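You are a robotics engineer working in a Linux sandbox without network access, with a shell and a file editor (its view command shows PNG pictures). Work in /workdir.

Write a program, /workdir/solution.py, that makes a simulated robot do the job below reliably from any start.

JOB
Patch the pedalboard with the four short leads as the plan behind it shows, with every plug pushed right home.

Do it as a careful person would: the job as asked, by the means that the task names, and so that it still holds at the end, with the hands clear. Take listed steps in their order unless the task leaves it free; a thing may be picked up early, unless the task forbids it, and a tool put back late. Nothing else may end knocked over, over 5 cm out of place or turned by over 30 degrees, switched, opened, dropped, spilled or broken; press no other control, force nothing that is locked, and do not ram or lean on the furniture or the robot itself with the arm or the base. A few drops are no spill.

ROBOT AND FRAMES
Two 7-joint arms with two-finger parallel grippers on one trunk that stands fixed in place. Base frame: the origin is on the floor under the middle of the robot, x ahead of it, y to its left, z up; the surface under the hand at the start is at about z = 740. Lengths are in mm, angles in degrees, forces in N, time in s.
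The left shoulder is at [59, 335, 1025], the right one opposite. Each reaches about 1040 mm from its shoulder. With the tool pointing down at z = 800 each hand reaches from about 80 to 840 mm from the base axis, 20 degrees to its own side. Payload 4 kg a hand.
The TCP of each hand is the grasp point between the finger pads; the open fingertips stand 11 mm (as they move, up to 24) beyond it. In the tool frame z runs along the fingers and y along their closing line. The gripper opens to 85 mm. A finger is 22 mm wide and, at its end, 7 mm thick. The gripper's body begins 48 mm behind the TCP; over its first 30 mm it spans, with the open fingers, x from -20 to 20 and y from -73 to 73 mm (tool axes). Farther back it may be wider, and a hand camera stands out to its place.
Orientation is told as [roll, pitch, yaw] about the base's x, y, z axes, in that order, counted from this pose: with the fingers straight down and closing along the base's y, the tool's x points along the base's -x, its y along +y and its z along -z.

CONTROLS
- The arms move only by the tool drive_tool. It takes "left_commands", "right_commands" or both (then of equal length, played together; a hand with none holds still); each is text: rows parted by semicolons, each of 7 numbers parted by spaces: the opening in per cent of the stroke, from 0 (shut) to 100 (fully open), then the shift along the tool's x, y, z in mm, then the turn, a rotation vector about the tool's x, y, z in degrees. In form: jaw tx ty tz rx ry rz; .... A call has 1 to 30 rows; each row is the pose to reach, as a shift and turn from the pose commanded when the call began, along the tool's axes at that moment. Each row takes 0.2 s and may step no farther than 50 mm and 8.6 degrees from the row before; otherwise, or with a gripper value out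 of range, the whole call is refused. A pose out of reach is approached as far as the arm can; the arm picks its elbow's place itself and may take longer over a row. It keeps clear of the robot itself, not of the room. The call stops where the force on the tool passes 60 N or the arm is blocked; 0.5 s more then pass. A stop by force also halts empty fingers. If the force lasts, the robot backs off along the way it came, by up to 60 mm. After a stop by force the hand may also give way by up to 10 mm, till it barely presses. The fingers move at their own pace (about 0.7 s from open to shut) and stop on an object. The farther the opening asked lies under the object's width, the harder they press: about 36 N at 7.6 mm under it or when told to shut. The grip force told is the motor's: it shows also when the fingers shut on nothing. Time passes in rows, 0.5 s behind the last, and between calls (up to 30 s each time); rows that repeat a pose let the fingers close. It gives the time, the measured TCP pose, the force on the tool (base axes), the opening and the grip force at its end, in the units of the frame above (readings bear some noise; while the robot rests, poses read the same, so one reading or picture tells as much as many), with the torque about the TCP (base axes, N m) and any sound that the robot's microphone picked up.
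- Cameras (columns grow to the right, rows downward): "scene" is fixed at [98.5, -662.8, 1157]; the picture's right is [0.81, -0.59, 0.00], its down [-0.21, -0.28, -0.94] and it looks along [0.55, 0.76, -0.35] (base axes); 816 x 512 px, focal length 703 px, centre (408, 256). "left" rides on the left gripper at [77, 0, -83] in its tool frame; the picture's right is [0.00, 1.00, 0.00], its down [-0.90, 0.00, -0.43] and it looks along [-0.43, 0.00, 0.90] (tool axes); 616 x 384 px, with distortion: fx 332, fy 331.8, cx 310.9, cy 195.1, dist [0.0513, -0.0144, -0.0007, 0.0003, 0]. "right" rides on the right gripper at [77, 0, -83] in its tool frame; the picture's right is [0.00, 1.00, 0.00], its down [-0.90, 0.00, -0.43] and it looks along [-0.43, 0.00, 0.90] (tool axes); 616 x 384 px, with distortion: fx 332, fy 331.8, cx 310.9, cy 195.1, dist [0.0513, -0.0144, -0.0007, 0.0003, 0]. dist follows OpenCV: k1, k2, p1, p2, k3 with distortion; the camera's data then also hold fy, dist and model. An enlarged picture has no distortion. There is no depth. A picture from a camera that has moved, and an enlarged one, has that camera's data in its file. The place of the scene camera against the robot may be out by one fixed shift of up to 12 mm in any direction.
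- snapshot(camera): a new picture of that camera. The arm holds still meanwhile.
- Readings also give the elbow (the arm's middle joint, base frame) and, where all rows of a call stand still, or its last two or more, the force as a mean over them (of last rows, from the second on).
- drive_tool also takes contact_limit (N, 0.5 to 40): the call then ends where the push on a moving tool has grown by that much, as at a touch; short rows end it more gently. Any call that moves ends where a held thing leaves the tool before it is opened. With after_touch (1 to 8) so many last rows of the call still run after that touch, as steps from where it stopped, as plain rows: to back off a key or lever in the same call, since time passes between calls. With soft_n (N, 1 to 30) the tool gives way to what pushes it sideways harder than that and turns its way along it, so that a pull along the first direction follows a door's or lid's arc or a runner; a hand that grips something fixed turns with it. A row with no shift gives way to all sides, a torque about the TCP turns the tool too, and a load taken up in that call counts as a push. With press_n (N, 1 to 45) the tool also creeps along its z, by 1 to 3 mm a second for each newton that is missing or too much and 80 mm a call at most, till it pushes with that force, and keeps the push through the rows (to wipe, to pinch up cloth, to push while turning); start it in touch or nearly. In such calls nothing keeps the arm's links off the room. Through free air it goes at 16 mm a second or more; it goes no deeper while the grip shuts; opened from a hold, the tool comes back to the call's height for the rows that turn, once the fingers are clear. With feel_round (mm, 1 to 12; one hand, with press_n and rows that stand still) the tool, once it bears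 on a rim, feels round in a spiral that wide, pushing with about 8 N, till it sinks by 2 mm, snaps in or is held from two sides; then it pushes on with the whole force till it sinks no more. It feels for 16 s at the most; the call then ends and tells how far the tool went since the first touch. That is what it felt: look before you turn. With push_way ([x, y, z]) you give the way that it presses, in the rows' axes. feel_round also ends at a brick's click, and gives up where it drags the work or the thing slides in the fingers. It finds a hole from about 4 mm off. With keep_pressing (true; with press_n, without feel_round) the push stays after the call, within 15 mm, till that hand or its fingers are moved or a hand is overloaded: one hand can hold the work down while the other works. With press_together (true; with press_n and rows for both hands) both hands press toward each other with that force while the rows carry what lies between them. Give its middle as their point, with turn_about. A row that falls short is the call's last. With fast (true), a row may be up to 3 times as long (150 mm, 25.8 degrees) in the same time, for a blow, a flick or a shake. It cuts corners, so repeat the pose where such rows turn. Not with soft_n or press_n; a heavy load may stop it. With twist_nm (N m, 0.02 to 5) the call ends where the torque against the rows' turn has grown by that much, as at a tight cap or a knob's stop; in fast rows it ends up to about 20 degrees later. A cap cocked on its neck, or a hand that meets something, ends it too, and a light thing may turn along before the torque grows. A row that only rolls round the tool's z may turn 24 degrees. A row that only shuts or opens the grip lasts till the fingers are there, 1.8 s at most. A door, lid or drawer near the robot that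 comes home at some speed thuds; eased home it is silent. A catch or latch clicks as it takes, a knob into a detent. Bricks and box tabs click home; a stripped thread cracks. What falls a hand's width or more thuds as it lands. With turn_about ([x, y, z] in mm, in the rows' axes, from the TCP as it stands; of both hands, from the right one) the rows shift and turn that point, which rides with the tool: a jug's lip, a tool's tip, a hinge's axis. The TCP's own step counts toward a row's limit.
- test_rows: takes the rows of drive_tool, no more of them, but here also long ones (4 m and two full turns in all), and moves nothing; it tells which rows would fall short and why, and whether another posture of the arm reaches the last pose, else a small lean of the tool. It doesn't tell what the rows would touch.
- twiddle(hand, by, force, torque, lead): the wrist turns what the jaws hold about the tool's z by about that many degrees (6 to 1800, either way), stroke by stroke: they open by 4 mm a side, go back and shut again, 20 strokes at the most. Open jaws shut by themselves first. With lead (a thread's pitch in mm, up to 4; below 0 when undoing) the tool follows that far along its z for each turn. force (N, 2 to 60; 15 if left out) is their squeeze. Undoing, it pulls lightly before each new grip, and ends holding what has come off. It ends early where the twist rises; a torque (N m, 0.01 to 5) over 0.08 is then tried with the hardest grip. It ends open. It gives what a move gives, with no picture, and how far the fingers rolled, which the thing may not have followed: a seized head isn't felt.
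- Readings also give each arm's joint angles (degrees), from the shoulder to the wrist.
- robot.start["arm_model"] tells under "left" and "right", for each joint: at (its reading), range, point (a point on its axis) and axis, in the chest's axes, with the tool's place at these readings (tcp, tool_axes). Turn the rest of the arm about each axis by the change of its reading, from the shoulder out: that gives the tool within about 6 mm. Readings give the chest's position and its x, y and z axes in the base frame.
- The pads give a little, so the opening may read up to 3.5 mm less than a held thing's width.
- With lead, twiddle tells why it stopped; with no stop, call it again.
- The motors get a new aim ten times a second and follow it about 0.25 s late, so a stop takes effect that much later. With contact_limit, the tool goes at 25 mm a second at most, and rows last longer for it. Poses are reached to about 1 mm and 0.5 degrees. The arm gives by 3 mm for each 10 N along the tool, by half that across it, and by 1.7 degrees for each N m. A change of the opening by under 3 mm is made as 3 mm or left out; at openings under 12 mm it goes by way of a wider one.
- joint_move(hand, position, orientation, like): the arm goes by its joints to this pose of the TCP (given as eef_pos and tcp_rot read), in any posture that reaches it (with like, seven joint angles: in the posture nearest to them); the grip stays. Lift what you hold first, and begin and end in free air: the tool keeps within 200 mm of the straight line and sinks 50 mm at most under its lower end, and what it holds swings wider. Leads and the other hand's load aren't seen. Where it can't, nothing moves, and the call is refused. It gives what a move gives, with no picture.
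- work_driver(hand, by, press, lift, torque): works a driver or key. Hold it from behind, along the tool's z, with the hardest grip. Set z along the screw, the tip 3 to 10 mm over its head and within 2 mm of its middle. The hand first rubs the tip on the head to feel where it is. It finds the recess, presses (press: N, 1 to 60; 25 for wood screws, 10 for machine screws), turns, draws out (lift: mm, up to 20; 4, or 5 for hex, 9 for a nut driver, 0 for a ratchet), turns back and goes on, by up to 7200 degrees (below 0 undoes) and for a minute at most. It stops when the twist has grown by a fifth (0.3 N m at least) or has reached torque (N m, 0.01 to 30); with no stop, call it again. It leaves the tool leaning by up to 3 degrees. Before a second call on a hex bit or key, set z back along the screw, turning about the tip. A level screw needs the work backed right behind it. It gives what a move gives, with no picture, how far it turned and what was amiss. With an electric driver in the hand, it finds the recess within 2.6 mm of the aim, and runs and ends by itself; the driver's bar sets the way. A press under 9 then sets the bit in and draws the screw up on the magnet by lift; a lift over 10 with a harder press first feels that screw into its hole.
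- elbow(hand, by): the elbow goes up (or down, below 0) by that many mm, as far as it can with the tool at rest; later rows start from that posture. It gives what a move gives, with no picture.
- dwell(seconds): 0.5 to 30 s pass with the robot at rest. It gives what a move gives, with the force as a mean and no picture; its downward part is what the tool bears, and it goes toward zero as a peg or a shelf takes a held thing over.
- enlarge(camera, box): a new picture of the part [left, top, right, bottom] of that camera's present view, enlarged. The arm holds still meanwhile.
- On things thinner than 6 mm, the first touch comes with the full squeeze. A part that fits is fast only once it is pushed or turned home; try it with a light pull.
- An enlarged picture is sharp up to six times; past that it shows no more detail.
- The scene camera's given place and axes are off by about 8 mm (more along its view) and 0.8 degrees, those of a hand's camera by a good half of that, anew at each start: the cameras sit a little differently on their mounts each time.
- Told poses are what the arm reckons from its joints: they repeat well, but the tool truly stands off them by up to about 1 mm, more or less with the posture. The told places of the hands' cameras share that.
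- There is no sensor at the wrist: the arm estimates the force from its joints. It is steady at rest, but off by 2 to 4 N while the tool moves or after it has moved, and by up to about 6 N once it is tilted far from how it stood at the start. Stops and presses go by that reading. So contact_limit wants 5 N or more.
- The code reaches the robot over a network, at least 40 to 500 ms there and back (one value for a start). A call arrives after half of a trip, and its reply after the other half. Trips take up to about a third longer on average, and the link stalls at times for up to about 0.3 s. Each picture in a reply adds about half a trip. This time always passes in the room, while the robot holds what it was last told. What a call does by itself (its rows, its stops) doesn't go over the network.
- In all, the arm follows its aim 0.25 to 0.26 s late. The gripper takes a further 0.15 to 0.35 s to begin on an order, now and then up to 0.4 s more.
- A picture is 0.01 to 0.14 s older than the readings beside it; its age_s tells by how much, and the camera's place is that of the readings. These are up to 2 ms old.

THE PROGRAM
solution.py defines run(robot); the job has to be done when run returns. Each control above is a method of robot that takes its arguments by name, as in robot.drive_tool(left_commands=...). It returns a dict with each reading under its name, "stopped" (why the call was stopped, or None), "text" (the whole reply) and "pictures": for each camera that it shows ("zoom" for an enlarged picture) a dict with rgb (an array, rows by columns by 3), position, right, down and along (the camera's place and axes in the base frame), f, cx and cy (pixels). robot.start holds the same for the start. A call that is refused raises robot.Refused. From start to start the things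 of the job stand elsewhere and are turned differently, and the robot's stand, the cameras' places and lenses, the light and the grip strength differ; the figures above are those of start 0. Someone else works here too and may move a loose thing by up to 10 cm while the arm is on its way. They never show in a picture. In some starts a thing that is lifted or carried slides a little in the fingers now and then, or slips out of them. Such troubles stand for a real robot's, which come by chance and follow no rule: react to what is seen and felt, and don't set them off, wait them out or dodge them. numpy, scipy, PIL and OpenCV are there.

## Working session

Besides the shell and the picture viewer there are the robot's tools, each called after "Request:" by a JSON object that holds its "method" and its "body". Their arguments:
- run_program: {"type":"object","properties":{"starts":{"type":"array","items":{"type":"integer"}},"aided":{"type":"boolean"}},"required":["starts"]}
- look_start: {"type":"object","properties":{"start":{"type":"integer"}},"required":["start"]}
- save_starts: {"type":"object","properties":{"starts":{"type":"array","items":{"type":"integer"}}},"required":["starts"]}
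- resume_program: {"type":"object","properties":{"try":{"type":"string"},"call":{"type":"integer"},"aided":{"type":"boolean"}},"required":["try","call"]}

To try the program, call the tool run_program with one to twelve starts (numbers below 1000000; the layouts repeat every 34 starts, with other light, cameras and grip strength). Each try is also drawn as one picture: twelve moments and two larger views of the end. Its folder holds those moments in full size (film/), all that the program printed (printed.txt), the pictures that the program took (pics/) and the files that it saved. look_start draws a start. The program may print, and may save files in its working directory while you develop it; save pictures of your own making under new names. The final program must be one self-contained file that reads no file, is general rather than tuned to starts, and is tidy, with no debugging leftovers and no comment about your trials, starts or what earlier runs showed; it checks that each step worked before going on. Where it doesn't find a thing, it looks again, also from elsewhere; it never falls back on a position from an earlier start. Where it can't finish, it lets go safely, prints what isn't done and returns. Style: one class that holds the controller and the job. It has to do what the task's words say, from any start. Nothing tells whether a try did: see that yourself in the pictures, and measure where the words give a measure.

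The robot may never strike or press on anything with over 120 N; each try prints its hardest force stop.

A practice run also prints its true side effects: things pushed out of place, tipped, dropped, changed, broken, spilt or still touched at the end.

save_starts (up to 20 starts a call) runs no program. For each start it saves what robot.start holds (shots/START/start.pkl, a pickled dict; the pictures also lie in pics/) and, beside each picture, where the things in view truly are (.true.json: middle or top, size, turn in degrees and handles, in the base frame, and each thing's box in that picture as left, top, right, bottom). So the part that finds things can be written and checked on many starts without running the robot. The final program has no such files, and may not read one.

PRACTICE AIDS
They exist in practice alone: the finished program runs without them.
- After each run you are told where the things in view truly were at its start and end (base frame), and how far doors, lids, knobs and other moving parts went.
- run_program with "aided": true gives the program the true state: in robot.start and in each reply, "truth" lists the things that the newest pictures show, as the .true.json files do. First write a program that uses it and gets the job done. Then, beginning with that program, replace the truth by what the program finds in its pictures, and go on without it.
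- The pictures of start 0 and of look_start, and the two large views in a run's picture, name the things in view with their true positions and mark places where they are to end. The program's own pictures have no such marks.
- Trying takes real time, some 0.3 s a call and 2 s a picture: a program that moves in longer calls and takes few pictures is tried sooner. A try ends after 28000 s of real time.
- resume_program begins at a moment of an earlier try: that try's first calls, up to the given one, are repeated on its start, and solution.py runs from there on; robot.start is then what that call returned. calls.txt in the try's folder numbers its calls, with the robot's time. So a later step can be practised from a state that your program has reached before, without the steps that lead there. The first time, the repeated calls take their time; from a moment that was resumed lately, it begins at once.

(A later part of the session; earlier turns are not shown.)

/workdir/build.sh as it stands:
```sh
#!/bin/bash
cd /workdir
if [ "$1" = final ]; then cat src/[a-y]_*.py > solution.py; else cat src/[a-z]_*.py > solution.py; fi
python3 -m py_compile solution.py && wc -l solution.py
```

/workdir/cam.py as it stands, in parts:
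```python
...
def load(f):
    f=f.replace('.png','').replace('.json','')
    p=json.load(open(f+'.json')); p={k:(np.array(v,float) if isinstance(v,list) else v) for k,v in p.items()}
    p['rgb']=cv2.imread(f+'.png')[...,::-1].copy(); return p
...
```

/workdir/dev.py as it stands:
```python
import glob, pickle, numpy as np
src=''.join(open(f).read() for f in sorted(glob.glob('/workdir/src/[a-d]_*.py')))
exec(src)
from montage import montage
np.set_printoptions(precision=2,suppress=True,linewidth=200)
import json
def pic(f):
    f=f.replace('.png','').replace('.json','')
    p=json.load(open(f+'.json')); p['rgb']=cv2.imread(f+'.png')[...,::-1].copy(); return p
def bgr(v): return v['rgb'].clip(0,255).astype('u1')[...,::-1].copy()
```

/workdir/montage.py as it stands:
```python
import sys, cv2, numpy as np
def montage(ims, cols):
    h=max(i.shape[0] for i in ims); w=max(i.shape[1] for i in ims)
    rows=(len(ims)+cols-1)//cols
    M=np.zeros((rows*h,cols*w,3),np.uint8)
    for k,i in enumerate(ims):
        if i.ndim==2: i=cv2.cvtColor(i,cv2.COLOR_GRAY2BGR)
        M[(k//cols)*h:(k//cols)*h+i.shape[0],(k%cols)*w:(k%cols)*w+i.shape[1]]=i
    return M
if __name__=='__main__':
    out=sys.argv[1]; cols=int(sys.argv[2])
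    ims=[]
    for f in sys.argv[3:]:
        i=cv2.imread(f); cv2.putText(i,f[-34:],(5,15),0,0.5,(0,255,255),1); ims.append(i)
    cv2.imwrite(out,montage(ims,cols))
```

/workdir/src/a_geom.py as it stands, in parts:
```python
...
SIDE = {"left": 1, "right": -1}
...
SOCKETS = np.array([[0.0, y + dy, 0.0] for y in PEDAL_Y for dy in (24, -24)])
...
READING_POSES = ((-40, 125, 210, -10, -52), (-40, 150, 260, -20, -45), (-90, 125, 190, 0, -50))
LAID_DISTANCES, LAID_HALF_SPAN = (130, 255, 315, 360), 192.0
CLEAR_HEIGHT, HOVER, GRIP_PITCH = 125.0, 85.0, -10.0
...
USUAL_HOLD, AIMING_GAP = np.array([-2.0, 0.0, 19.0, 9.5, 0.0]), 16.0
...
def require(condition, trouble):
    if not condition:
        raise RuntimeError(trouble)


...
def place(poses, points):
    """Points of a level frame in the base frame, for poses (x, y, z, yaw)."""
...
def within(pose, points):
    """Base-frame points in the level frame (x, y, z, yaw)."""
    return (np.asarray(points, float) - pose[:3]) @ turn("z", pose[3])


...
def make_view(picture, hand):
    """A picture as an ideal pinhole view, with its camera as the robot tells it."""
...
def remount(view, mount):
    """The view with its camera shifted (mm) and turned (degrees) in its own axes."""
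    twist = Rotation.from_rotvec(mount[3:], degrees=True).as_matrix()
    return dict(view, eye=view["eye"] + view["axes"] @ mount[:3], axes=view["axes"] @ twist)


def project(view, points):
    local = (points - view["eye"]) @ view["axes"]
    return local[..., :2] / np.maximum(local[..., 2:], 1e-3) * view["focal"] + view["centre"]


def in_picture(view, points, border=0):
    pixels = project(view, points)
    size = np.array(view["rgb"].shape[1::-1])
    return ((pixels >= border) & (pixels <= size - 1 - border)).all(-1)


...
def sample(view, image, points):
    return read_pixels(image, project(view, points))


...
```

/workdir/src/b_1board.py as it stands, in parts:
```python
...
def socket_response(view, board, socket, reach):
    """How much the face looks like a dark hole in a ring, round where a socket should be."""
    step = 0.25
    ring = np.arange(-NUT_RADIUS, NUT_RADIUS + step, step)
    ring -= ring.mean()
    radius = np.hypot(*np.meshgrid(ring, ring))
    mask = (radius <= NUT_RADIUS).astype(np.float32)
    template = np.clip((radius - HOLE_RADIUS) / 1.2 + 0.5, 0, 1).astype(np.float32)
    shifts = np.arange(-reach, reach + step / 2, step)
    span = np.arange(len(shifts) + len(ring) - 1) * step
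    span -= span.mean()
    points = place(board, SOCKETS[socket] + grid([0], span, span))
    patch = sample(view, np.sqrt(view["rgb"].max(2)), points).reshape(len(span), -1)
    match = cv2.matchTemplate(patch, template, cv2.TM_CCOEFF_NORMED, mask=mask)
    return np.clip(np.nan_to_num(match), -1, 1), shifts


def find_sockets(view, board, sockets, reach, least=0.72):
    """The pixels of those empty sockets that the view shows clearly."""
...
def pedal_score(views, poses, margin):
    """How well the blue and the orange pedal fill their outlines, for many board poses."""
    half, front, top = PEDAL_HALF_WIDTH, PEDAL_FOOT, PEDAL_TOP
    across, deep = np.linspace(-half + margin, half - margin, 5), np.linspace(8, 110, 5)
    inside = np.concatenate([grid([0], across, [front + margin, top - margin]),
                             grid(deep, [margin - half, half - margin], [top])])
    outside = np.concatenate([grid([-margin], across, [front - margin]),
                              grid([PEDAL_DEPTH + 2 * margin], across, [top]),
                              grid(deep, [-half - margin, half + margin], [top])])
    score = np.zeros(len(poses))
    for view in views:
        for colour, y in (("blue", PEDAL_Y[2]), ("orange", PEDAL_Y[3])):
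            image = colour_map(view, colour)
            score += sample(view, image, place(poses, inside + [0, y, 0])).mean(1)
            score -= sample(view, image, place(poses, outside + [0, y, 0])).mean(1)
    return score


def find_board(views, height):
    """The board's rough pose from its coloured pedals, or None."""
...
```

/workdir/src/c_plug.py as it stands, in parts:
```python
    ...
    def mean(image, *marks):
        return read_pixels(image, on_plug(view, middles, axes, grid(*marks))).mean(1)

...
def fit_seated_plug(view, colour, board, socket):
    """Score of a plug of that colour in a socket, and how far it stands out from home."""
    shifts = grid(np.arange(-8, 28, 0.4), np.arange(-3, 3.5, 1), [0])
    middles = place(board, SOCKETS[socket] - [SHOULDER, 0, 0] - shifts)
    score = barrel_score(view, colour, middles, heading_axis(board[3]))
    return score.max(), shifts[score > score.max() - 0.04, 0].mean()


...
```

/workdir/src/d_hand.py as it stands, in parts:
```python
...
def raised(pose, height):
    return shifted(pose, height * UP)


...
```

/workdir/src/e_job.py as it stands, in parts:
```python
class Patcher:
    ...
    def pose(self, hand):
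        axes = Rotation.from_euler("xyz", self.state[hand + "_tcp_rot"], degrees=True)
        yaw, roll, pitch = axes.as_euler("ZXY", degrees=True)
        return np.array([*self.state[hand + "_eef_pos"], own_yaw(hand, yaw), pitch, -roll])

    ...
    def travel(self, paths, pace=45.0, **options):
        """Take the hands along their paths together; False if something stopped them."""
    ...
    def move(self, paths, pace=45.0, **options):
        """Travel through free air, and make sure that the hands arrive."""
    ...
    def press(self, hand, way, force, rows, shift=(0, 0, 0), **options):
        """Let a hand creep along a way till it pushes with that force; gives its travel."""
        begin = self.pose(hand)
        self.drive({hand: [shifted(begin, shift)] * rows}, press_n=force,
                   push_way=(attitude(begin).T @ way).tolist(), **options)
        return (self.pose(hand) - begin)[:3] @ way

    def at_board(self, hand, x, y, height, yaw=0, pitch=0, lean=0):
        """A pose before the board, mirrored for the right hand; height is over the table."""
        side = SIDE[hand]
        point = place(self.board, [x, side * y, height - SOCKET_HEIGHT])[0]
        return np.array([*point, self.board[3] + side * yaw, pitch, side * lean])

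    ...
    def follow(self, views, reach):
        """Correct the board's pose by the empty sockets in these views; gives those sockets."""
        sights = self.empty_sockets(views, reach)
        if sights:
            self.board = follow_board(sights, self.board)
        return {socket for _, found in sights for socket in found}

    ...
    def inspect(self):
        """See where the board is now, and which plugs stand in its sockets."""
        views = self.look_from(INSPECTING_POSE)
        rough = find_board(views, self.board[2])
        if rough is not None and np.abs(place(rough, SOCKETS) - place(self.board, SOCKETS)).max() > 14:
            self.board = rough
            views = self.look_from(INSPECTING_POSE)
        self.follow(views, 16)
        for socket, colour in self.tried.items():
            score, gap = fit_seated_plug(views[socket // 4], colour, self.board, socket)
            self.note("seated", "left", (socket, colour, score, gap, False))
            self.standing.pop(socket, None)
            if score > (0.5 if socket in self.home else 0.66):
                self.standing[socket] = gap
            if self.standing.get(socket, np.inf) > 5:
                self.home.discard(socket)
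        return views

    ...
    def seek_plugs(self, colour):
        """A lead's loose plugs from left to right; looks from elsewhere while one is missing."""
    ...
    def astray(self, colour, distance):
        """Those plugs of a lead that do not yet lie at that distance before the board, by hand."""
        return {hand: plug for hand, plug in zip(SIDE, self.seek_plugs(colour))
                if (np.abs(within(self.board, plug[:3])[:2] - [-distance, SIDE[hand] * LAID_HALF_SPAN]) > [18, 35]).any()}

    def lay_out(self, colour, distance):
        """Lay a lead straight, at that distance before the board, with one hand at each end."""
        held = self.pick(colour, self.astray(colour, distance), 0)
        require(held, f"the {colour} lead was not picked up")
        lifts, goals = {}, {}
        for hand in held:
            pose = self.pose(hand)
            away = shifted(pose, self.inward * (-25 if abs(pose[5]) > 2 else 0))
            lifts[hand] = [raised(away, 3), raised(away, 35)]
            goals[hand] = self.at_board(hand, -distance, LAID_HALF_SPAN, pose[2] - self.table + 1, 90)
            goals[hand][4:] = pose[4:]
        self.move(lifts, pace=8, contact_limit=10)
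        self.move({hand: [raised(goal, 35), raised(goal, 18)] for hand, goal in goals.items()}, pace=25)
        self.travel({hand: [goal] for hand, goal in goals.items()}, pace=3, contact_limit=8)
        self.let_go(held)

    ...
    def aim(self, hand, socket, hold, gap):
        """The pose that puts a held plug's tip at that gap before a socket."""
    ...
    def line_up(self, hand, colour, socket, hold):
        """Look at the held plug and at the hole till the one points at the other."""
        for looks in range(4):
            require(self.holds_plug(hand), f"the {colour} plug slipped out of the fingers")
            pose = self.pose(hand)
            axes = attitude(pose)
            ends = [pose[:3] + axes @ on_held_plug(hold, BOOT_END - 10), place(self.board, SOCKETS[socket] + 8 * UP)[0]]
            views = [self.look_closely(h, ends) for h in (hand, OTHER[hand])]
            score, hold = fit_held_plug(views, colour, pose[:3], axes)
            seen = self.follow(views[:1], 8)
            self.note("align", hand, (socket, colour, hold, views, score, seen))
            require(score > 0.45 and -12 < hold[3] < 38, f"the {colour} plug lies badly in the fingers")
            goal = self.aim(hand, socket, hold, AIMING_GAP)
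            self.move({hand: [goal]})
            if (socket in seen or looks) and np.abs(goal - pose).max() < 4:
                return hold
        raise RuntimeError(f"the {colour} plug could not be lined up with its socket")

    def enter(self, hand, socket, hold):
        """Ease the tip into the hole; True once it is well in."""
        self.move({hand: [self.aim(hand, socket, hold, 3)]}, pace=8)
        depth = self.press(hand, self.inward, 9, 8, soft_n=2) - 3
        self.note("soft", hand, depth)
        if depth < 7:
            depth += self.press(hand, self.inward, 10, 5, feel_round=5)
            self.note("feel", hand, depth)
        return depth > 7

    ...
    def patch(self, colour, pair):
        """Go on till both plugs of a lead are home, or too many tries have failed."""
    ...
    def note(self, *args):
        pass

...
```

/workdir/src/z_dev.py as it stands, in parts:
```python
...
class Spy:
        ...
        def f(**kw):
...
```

```bash
cd /workdir && cat >> dev.py <<'EOF'
import os,re
def shots(run):
    calls=[l for l in open(f'{run}/calls.txt') if re.match(r'\s*\d+',l)]
    ns=[int(re.match(r'\s*(\d+)',l).group(1)) for l in calls if 'snapshot' in l or 'enlarge' in l]
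    fs=sorted(f for f in os.listdir(f'{run}/pics') if f.endswith('.png') and not f.startswith('000'))
    return dict(zip(ns,[f'{run}/pics/'+f for f in fs]))
def inspections(run):
    D=pickle.load(open(run+'/data.pkl','rb')); S=shots(run); m=[d for d in D if d['tag']=='measured'][-1]['mounts']
    for d in D:
        if d['tag']=='inspect': yield d,[remount(make_view(pic(S[d['n']-1+k]),h),m[h]) for k,h in enumerate(SIDE)]
EOF
cat > t13.py <<'EOF'
from dev import *
for run in sorted(glob.glob('runs/016_*')+glob.glob('runs/013_*')):
    out=[]
    I=list(inspections(run))
    for d,V in [I[0],I[len(I)//2],I[-2]]:
        b=d['board']; r=find_board(V,b[2]); ps=lambda p:pedal_score(V,np.array([p]),3)[0]
        err=np.abs(place(r,SOCKETS)-place(b,SOCKETS)).max((0))[:2]
        out.append('%s %.2f r%.2f x%s y%s'%(err.round(0),ps(b),ps(r),' '.join('%.1f'%ps(b+[s,0,0,0]) for s in(-8,-4,4,8)),' '.join('%.1f'%ps(b+[0,s,0,0]) for s in(-8,8))))
    print(run[5:],' | '.join(out))
EOF
python3 t13.py
```

```text
013_start11 [4. 0.] 1.36 r1.92 x1.2 1.1 1.9 1.6 y0.4 0.4 | [4. 0.] 1.34 r1.93 x1.2 1.1 1.9 1.6 y0.4 0.4 | [6. 1.] 1.35 r1.85 x1.2 1.1 1.7 1.6 y0.3 0.4
013_start20 [4. 0.] 1.47 r2.04 x1.3 1.1 2.0 1.5 y0.5 0.4 | [6. 1.] 1.42 r2.13 x1.3 1.2 2.0 1.7 y0.5 0.4 | [6. 1.] 1.48 r1.99 x1.5 1.2 1.9 1.7 y0.4 0.4
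013_start33 [5. 0.] 1.45 r2.08 x1.3 1.2 2.0 1.6 y0.4 0.4 | [4. 0.] 1.49 r2.16 x1.4 1.2 2.1 1.7 y0.5 0.4 | [4. 0.] 1.43 r2.02 x1.4 1.3 2.0 1.6 y0.4 0.4
013_start5 [3. 0.] 1.39 r1.96 x1.0 1.0 1.9 1.5 y0.5 0.4 | [4. 0.] 1.39 r1.98 x1.1 1.0 1.9 1.5 y0.5 0.3 | [3. 0.] 1.38 r1.83 x1.2 1.1 1.8 1.5 y0.3 0.3
013_start7 [6. 1.] 1.46 r2.04 x1.3 1.2 1.9 1.6 y0.4 0.5 | [4. 1.] 1.44 r2.06 x1.3 1.2 2.0 1.7 y0.4 0.5 | [7. 1.] 1.46 r1.94 x1.3 1.2 1.8 1.6 y0.4 0.4
013_start9 [5. 0.] 1.47 r2.17 x1.3 1.1 2.1 1.7 y0.4 0.4 | [3. 0.] 1.50 r2.13 x1.3 1.2 2.1 1.7 y0.4 0.4 | [5. 0.] 1.49 r2.01 x1.3 1.2 1.9 1.7 y0.3 0.4
016_start10 [4. 0.] 1.45 r2.05 x1.2 1.0 1.9 1.5 y0.5 0.4 | [5. 0.] 1.46 r2.09 x1.2 1.1 2.0 1.6 y0.5 0.4 | [5. 0.] 1.50 r1.97 x1.1 1.1 1.8 1.5 y0.4 0.4
016_start12 [4. 0.] 1.44 r2.23 x1.3 1.1 2.1 1.7 y0.4 0.4 | [5. 1.] 1.47 r2.27 x1.3 1.1 2.2 1.7 y0.4 0.3 | [7. 1.] 1.50 r2.15 x1.3 1.2 2.0 1.7 y0.3 0.3
016_start13 [4. 0.] 1.51 r2.12 x1.3 1.2 2.0 1.7 y0.4 0.4 | [5. 1.] 1.58 r2.15 x1.4 1.3 2.0 1.7 y0.4 0.3 | [5. 0.] 1.55 r1.98 x1.4 1.3 1.9 1.7 y0.3 0.4
016_start15 [5. 0.] 1.28 r1.79 x1.3 1.1 1.7 1.4 y0.5 0.3 | [5. 0.] 1.32 r1.93 x1.2 1.0 1.9 1.5 y0.5 0.3 | [7. 2.] 1.29 r1.81 x1.2 1.1 1.7 1.5 y0.4 0.4
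016_start16 [6. 1.] 1.43 r2.07 x1.2 1.1 2.0 1.6 y0.5 0.4 | [4. 0.] 1.50 r2.11 x1.2 1.1 2.0 1.6 y0.5 0.3 | [6. 1.] 1.52 r1.93 x1.3 1.2 1.8 1.6 y0.3 0.4
016_start17 [5. 1.] 1.29 r1.99 x1.2 1.0 1.9 1.6 y0.5 0.4 | [4. 0.] 1.41 r2.02 x1.2 1.1 1.9 1.5 y0.4 0.4 | [4. 0.] 1.36 r1.85 x1.3 1.1 1.7 1.5 y0.3 0.4
016_start18 [7. 1.] 1.46 r2.07 x1.3 1.1 2.0 1.5 y0.5 0.3 | [6. 1.] 1.50 r2.11 x1.4 1.1 2.0 1.4 y0.5 0.3 | [6. 1.] 1.57 r2.02 x1.3 1.2 1.9 1.5 y0.4 0.4
016_start4 [5. 0.] 1.37 r2.00 x1.3 1.1 1.9 1.5 y0.4 0.4 | [5. 1.] 1.35 r2.02 x1.4 1.2 2.0 1.6 y0.4 0.4 | [5. 1.] 1.41 r1.95 x1.3 1.2 1.9 1.6 y0.3 0.4
016_start6 [5. 0.] 1.46 r2.13 x1.4 1.1 2.1 1.7 y0.4 0.4 | [4. 0.] 1.45 r2.10 x1.3 1.1 2.0 1.7 y0.5 0.4 | [9. 1.] 1.47 r1.94 x1.3 1.3 1.8 1.7 y0.4 0.4
016_start8 [5. 1.] 1.53 r2.23 x1.4 1.1 2.2 1.7 y0.5 0.4 | [6. 1.] 1.60 r2.22 x1.4 1.2 2.1 1.7 y0.5 0.4 | [8. 1.] 1.52 r2.13 x1.3 1.2 2.0 1.7 y0.4 0.4
```

```bash
cd /workdir && cat > t14.py <<'EOF'
from dev import *
for run in sorted(glob.glob('runs/016_*'))+['runs/013_start11','runs/013_start33']:
    d,V=next(inspections(run)); b=d['board']; out=[]
    for v in V:
        for s in range(8):
            if not in_picture(v,place(b,SOCKETS[s]),4)[0]: continue
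            r,sh=socket_response(v,b,s,16); D=np.hypot(*np.meshgrid(sh,sh,indexing='ij'))
            f=np.where(D>4,r,-1); i,j=np.unravel_index(f.argmax(),f.shape)
            out.append('%s%d %2.0f/%2.0f@%2.0f'%(v['hand'][0],s,100*r[D<3].max(),100*f.max(),D[i,j]))
    print(run[9:],' '.join(out))
EOF
python3 t14.py
```

```text
start10 l0 95/45@11 l1 95/45@11 l2 95/39@17 l3 89/47@17 l4 94/49@18 l5 93/34@ 4 r2 91/53@16 r3 91/53@16 r4 95/33@19 r5 95/35@22 r6 95/44@16 r7 95/53@16
start12 l0 95/46@10 l1 94/53@18 l2 95/38@17 l3 93/39@17 l4 94/34@18 l5 93/33@ 4 r2 92/48@16 r3 93/48@16 r4 96/29@19 r5 97/31@22 r6 97/42@17 r7 97/45@16
start13 l0 88/49@12 l1 87/54@11 l2 90/41@17 l3 90/47@16 l4 93/36@19 l5 92/31@ 4 r2 89/61@16 r3 88/58@16 r4 92/34@19 r5 92/35@22 r6 92/51@16 r7 92/60@16
start15 l0 92/44@12 l1 93/50@12 l2 92/41@17 l3 92/46@17 l4 91/40@16 l5 92/28@10 r1 61/100@17 r2 91/58@16 r3 92/59@17 r4 93/34@19 r5 93/33@22 r6 93/47@16 r7 90/59@16
start16 l0 90/53@18 l1 90/49@11 l2 90/50@17 l3 91/53@16 l4 94/45@19 l5 86/43@ 4 r2 89/53@ 4 r3 90/48@16 r4 91/39@ 4 r5 91/46@ 4 r6 92/51@16 r7 92/66@17
start17 l0 90/48@12 l1 90/51@18 l2 91/50@19 l3 92/52@17 l4 94/34@19 l5 93/27@ 4 r2 90/44@ 4 r3 92/45@16 r4 94/32@19 r5 94/33@22 r6 94/45@16 r7 95/54@16
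start18 l0 90/55@15 l1 92/57@17 l2 91/39@17 l3 91/43@16 l4 94/34@19 l5 94/33@ 4 r2 91/44@16 r3 89/50@16 r4 96/39@22 r5 96/45@17 r6 96/41@17 r7 95/52@16
start4 l0 95/45@13 l1 93/48@12 l2 95/39@17 l3 92/46@16 l4 94/30@19 l5 94/29@ 4 r2 90/45@16 r3 90/54@16 r4 95/28@19 r5 96/33@22 r6 96/42@16 r7 97/53@16
start6 l0 91/47@15 l1 91/51@18 l2 91/40@17 l3 91/45@17 l4 91/35@ 4 l5 90/35@ 4 l6 70/100@19 r2 86/56@20 r3 87/53@16 r4 95/32@19 r5 95/34@22 r6 87/46@16 r7 94/51@16
start8 l0 89/48@17 l1 93/46@11 l2 92/49@20 l3 93/53@17 l4 94/32@19 l5 94/42@ 4 r2 90/43@17 r3 90/37@16 r4 96/29@ 4 r5 97/28@22 r6 97/40@17 r7 96/48@17
start11 l0 81/56@12 l1 91/50@16 l2 91/40@16 l3 92/49@16 l4 92/33@19 l5 93/31@11 r2 87/49@16 r3 89/53@17 r4 92/33@19 r5 92/36@22 r6 93/50@16 r7 93/56@16
start33 l0 86/50@14 l1 91/48@12 l2 90/42@16 l3 92/53@17 l4 93/35@18 l5 93/28@ 4 r2 89/47@16 r3 86/45@16 r4 96/32@19 r5 96/36@22 r6 96/46@16 r7 96/55@16
```

```bash
cd /workdir && cat > t15.py <<'EOF'
from dev import *
run='runs/016_start6'; D=pickle.load(open(run+'/data.pkl','rb')); S=shots(run); m=[d for d in D if d['tag']=='measured'][-1]['mounts']
b=[d for d in D if d['tag']=='inspect' and d['n']==187][0]['board']
for n,h,bb,reach in ((204,'right',b,8),(218,'left',b+[13,-8,0,0],16),(219,'right',b+[13,-8,0,0],16)):
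    v=remount(make_view(pic(S[n]),h),m[h])
    for s in range(8):
        if in_picture(v,place(bb,SOCKETS[s]),4)[0]:
            r,sh=socket_response(v,bb,s,reach); i,j=np.unravel_index(r.argmax(),r.shape)
            print(n,s,project(v,place(bb,SOCKETS[s]))[0],round(float(r.max()),2),sh[i],sh[j],project(v,place(bb,SOCKETS[s]+[0,sh[i],sh[j]]))[0])
EOF
python3 t15.py
```

```text
204 5 [531.75 305.12] 0.52 1.25 7.5 [549.68 329.46]
204 6 [303.29 345.72] 0.96 -0.25 0.25 [302.55 346.79]
204 7 [119.79 378.33] 1.0 -7.25 7.25 [ 87.9  413.69]
218 0 [378.5 224.8] 0.5 16.0 -4.5 [394.74 222.47]
218 1 [326.5  224.47] 0.48 -7.25 4.75 [318.75 227.07]
218 2 [255.06 224.02] 0.55 5.25 -16.0 [263.05 215.7 ]
218 3 [203.13 223.69] 0.6 4.5 -2.25 [208.69 222.5 ]
218 4 [131.79 223.24] 0.43 6.25 1.25 [137.9  223.97]
218 5 [ 79.94 222.91] 0.45 10.75 2.25 [ 90.08 224.22]
218 6 [  8.7  222.46] 1.0 -16.0 7.75 [-16.05 226.65]
219 2 [553.64 225.95] 0.43 5.25 -6.0 [554.99 222.54]
219 3 [500.2  226.02] 0.53 11.0 -0.25 [512.3  225.85]
219 4 [426.56 226.11] 0.52 0.0 -2.25 [425.76 224.82]
219 5 [372.89 226.18] 0.39 4.25 6.0 [378.94 229.72]
219 6 [298.95 226.28] 0.56 -16.0 -1.0 [281.08 225.72]
219 7 [245.06 226.35] 0.61 7.75 -0.75 [253.89 225.9 ]
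```

```bash
cd /workdir && python3 - <<'EOF'
def rep(a,b):
    global s
    assert s.count(a)==1,(s.count(a),a)
    s=s.replace(a,b)
p='src/b_1board.py'; s=open(p).read()
rep('''    match = cv2.matchTemplate(''','''    patch[::2] += 0.2  # Fine stripes, so that a blank patch matches nothing.
    match = cv2.matchTemplate(''')
rep('''            score += sample(view, image, place(poses, inside + [0, y, 0])).mean(1)
            score -= sample(view, image, place(poses, outside + [0, y, 0])).mean(1)
''','''            score += sample(view, image, place(poses, inside + [5, y, 0])).mean(1)
            score -= sample(view, image, place(poses, outside + [5, y, 0])).mean(1)
''')
open(p,'w').write(s)
p='src/e_job.py'; s=open(p).read()
rep('''SOCKETS) - place(self.board, SOCKETS)).max() > 14:
''','''SOCKETS) - place(self.board, SOCKETS)).max() > 8:
            self.note("trouble", "left", ("rough", rough, self.board))
''')
rep('''        for looks in range(4):
            require(self.holds_plug''','''        seen = set()
        for _ in range(4):
            require(self.holds_plug''')
rep("seen = self.follow(views[:1], 8)","seen |= self.follow(views[:1], 8)")
rep('''            goal = self.aim(hand, socket, hold, AIMING_GAP)
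            self.move({hand: [goal]})
            if (socket in seen or looks) and np.abs(goal - pose).max() < 4:
''','''            goal = self.aim(hand, socket, hold, AIMING_GAP if socket in seen else 2 * AIMING_GAP)
            self.move({hand: [goal]}, pace=10)
            if socket in seen and np.abs(goal - pose).max() < 4:
''')
rep('''        self.move({hand: [self.aim(hand, socket, hold, 3)]}, pace=8)
        depth = self.press(hand, self.inward, 9, 8, soft_n=2) - 3
''','''        near = self.aim(hand, socket, hold, 3)
        self.travel({hand: [near]}, pace=5, contact_limit=8)
        self.press(hand, self.inward, 9, 8, soft_n=2)
        depth = (self.pose(hand) - near)[:3] @ self.inward - 3
''')
open(p,'w').write(s)
EOF
python3 t15.py | head -4; python3 t14.py | sed -n '4p;9p;11p'; python3 t13.py | cut -c1-14 | head -0; cat > t16.py <<'EOF'
from dev import *
for run in sorted(glob.glob('runs/016_*')):
    print(run[9:],[ (lambda r,b:np.abs(place(r,SOCKETS)-place(b,SOCKETS)).max().round(0))(find_board(V,d['board'][2]),d['board']) for d,V in list(inspections(run))[::2]])
EOF
python3 t16.py | sed 's/np.float64//g'
```

```text
204 5 [531.75 305.12] 0.5 1.25 7.5 [549.68 329.46]
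204 6 [303.29 345.72] 0.96 -0.25 0.25 [302.55 346.79]
204 7 [119.79 378.33] 0.49 -4.5 -6.25 [103.61 357.43]
218 0 [378.5 224.8] 0.5 16.0 -4.5 [394.74 222.47]
start15 l0 91/44@12 l1 92/50@12 l2 92/41@17 l3 92/46@17 l4 91/33@19 l5 91/28@10 r1 60/37@12 r2 91/58@16 r3 91/58@17 r4 92/33@19 r5 92/33@22 r6 92/47@16 r7 90/58@16
start6 l0 91/44@12 l1 90/46@12 l2 91/40@17 l3 91/45@17 l4 90/35@ 4 l5 89/34@ 4 l6 70/47@ 4 r2 86/48@16 r3 87/53@16 r4 94/31@19 r5 95/34@22 r6 87/46@16 r7 94/50@16
start11 l0 81/55@12 l1 91/46@11 l2 90/40@16 l3 91/49@16 l4 92/33@19 l5 93/31@11 r2 86/48@16 r3 88/52@17 r4 92/33@19 r5 92/35@22 r6 92/50@16 r7 93/56@16
start10 [(2.0), (2.0), (2.0), (2.0), (3.0), (3.0), (3.0)]
start12 [(2.0), (2.0), (2.0), (2.0), (2.0), (2.0), (3.0)]
start13 [(2.0), (3.0), (2.0), (2.0), (2.0), (3.0), (3.0)]
start15 [(2.0), (3.0), (3.0), (2.0), (3.0), (3.0), (3.0)]
start16 [(2.0), (2.0), (3.0), (2.0), (2.0), (3.0), (2.0)]
start17 [(2.0), (2.0), (2.0), (2.0), (2.0), (2.0), (3.0)]
start18 [(3.0), (3.0), (3.0), (3.0), (3.0), (3.0), (3.0)]
start4 [(2.0), (2.0), (2.0), (2.0), (2.0), (2.0), (2.0)]
start6 [(2.0), (2.0), (2.0), (2.0), (2.0), (2.0), (2.0), (4.0), (4.0)]
start8 [(2.0), (2.0), (2.0), (2.0), (2.0), (3.0), (3.0)]
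```

```bash
cd /workdir && cat > t17.py <<'EOF'
from dev import *
for run in sorted(glob.glob('runs/016_*'))+sorted(glob.glob('runs/013_*')):
    d,V=list(inspections(run))[-1]; b=d['board']
    print(run[9:],[int(100*max(socket_response(v,b,s,16)[0].max() for v in V if in_picture(v,place(b,SOCKETS[s]),4)[0])) for s in range(8)])
EOF
python3 t17.py
```

```text
start10 [48, 44, 69, 66, 58, 61, 60, 69]
start12 [43, 43, 67, 59, 59, 62, 61, 70]
start13 [44, 45, 65, 59, 63, 61, 49, 68]
start15 [45, 43, 68, 64, 63, 61, 68, 72]
start16 [41, 48, 67, 56, 66, 60, 66, 69]
start17 [42, 45, 59, 61, 60, 59, 65, 70]
start18 [44, 45, 64, 61, 58, 60, 64, 69]
start4 [43, 40, 62, 56, 60, 60, 58, 69]
start6 [46, 41, 65, 62, 56, 58, 63, 74]
start8 [41, 44, 62, 60, 57, 66, 57, 68]
start11 [42, 43, 67, 60, 63, 61, 62, 66]
start20 [42, 39, 65, 58, 59, 63, 69, 68]
start33 [46, 44, 60, 66, 58, 60, 56, 66]
start5 [41, 44, 64, 58, 57, 61, 58, 73]
start7 [43, 44, 68, 63, 61, 62, 69, 67]
start9 [43, 44, 76, 59, 61, 62, 61, 67]
```

```bash
cd /workdir && sed -i 's/socket_response(v,b,s,16)/socket_response(v,b,s,3)/' t17.py && python3 t17.py | awk '{printf "%s ", $0} END {print ""}' | sed 's/start[0-9]*//g; s/, / /g'; python3 top.py 0 4 016_start12; cat top.py | head -30
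```

```text
 [24 16 45 52 46 52 60 56]  [26 20 40 50 54 55 61 67]  [24 13 56 57 48 39 48 49]  [17 43 67 58 57 42 68 53]  [23 19 57 55 47 37 66 42]  [16 13 51 54 53 51 65 66]  [10 20 43 37 48 41 61 39]  [21 24 52 49 50 39 55 60]  [-27 -25 16 10 41 51 63 73]  [27 17 26 34 41 46 44 31]  [17 9 38 30 42 26 62 39]  [27 21 61 52 53 55 69 63]  [33 18 59 66 53 52 56 61]  [11 8 64 58 49 50 55 69]  [12 7 50 39 35 28 68 30]  [10 15 54 49 44 50 61 57] 
# top views of all surveys of a run: python3 top.py run first cols
from dev import *
import os,sys
def tops(run,first=0,last=9999,scale=1.6):
    d=f'runs/{run}/pics/'; fs=sorted(os.listdir(d)); L=[int(f[:3]) for f in fs if f.endswith('left.png')]
    ims=[]; b=None
    for n in L:
        if os.path.exists(d+'%03d_right.png'%(n+1)) and first<=n<=last:
            vs=[make_view(pic(d+'%03d_left'%n),'left'),make_view(pic(d+'%03d_right'%(n+1)),'right')]
            if vs[0]["eye"][2]<1120 or vs[0]["axes"][2,2]>-0.8: continue
            if b is None: b=find_board(vs,781.)
            xs=np.arange(30,-400,-scale);ys=np.arange(330,-330,-scale)
            P=place(b,grid(xs,ys,[-36])).reshape(len(xs),len(ys),3)
            a=[sample(v,v['rgb'],P) for v in vs]; k=len(ys)//2
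            im=np.hstack([a[0][:,:k],a[1][:,k:]]).clip(0,255).astype('u1')[...,::-1].copy()
            cv2.putText(im,f'{run} {n}',(3,im.shape[0]-5),0,.45,(0,0,0),1); ims.append(im)
    return ims
if __name__=='__main__':
    ims=[]
    for r in sys.argv[3:]: ims+=tops(r,int(sys.argv[1]))
    cv2.imwrite('v/b.png',montage(ims,int(sys.argv[2])))
```

View /workdir/v/b.png

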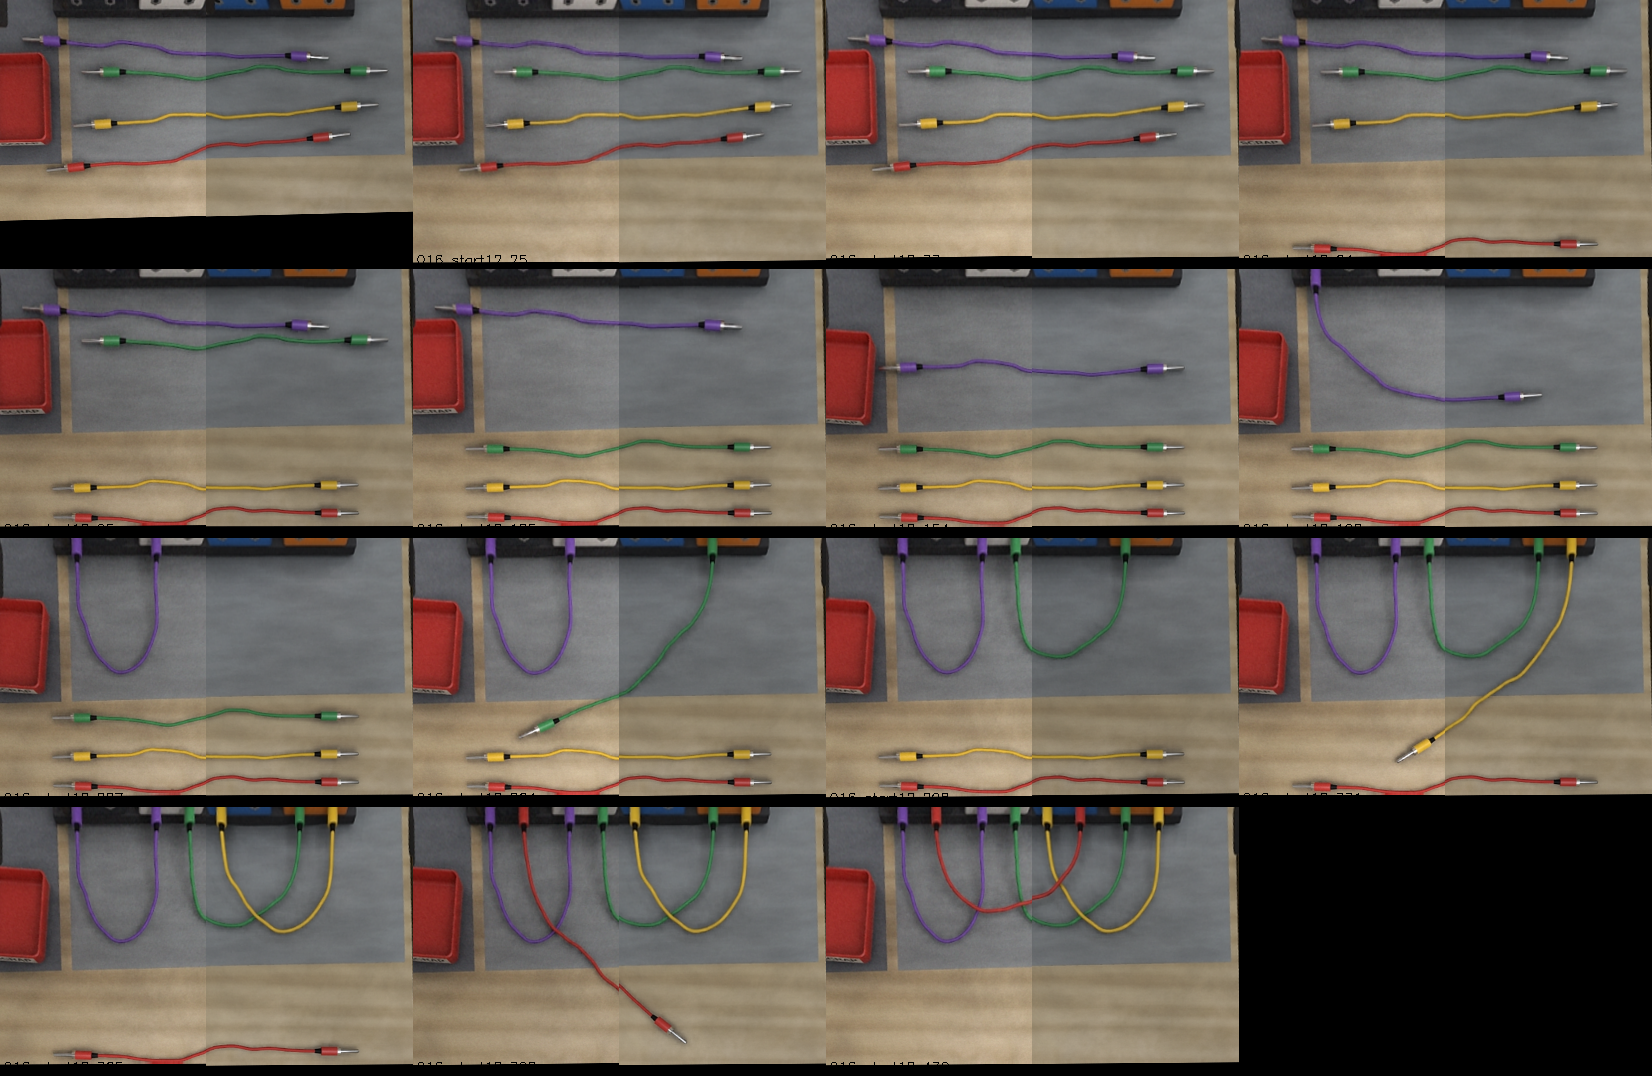

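```bash
cd /workdir && python3 - <<'EOF'
def rep(a,b):
    global s
    assert s.count(a)==1,(s.count(a),a)
    s=s.replace(a,b)
p='src/a_geom.py'; s=open(p).read()
rep("LAID_DISTANCES, LAID_HALF_SPAN = (130, 255, 315, 360), 192.0",'LAID_DISTANCES, LAID_ASIDE = (130, 255, 315, 360), {"left": 178.0, "right": 206.0}')
open(p,'w').write(s)
p='src/e_job.py'; s=open(p).read()
rep('''        return {hand: plug for hand, plug in zip(SIDE, self.seek_plugs(colour))
                if (np.abs(within(self.board, plug[:3])[:2] - [-distance, SIDE[hand] * LAID_HALF_SPAN]) > [18, 35]).any()}
''','''        return {hand: plug for hand, plug in zip(SIDE, self.seek_plugs(colour))
                if (np.abs(plug[:2] - self.at_board(hand, -distance, LAID_ASIDE[hand], 0)[:2]) > [18, 35]).any()}
''')
rep("-distance, LAID_HALF_SPAN, pose[2]","-distance, LAID_ASIDE[hand], pose[2]")
rep("[raised(away, 3), raised(away, 35)]","[raised(away, 3), raised(away, 45)]")
rep("[raised(goal, 35), raised(goal, 18)]","[raised(goal, 45), raised(goal, 18)]")
rep('''            score, gap = fit_seated_plug(views[socket // 4], colour, self.board, socket)
            self.note("seated", "left", (socket, colour, score, gap, False))
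            self.standing.pop(socket, None)
            if score > (0.5 if socket in self.home else 0.66):
                self.standing[socket] = gap
''','''            view = views[socket // 4]
            score, gap = fit_seated_plug(view, colour, self.board, socket)
            self.note("seated", "left", (socket, colour, score, gap, False))
            if score > 0.66:
                self.standing[socket] = gap
            elif socket not in self.home or find_sockets(view, self.board, [socket], 3, least=0.8):
                self.standing.pop(socket, None)
''')
open(p,'w').write(s)
EOF
./build.sh
```

```text
1207 solution.py
```

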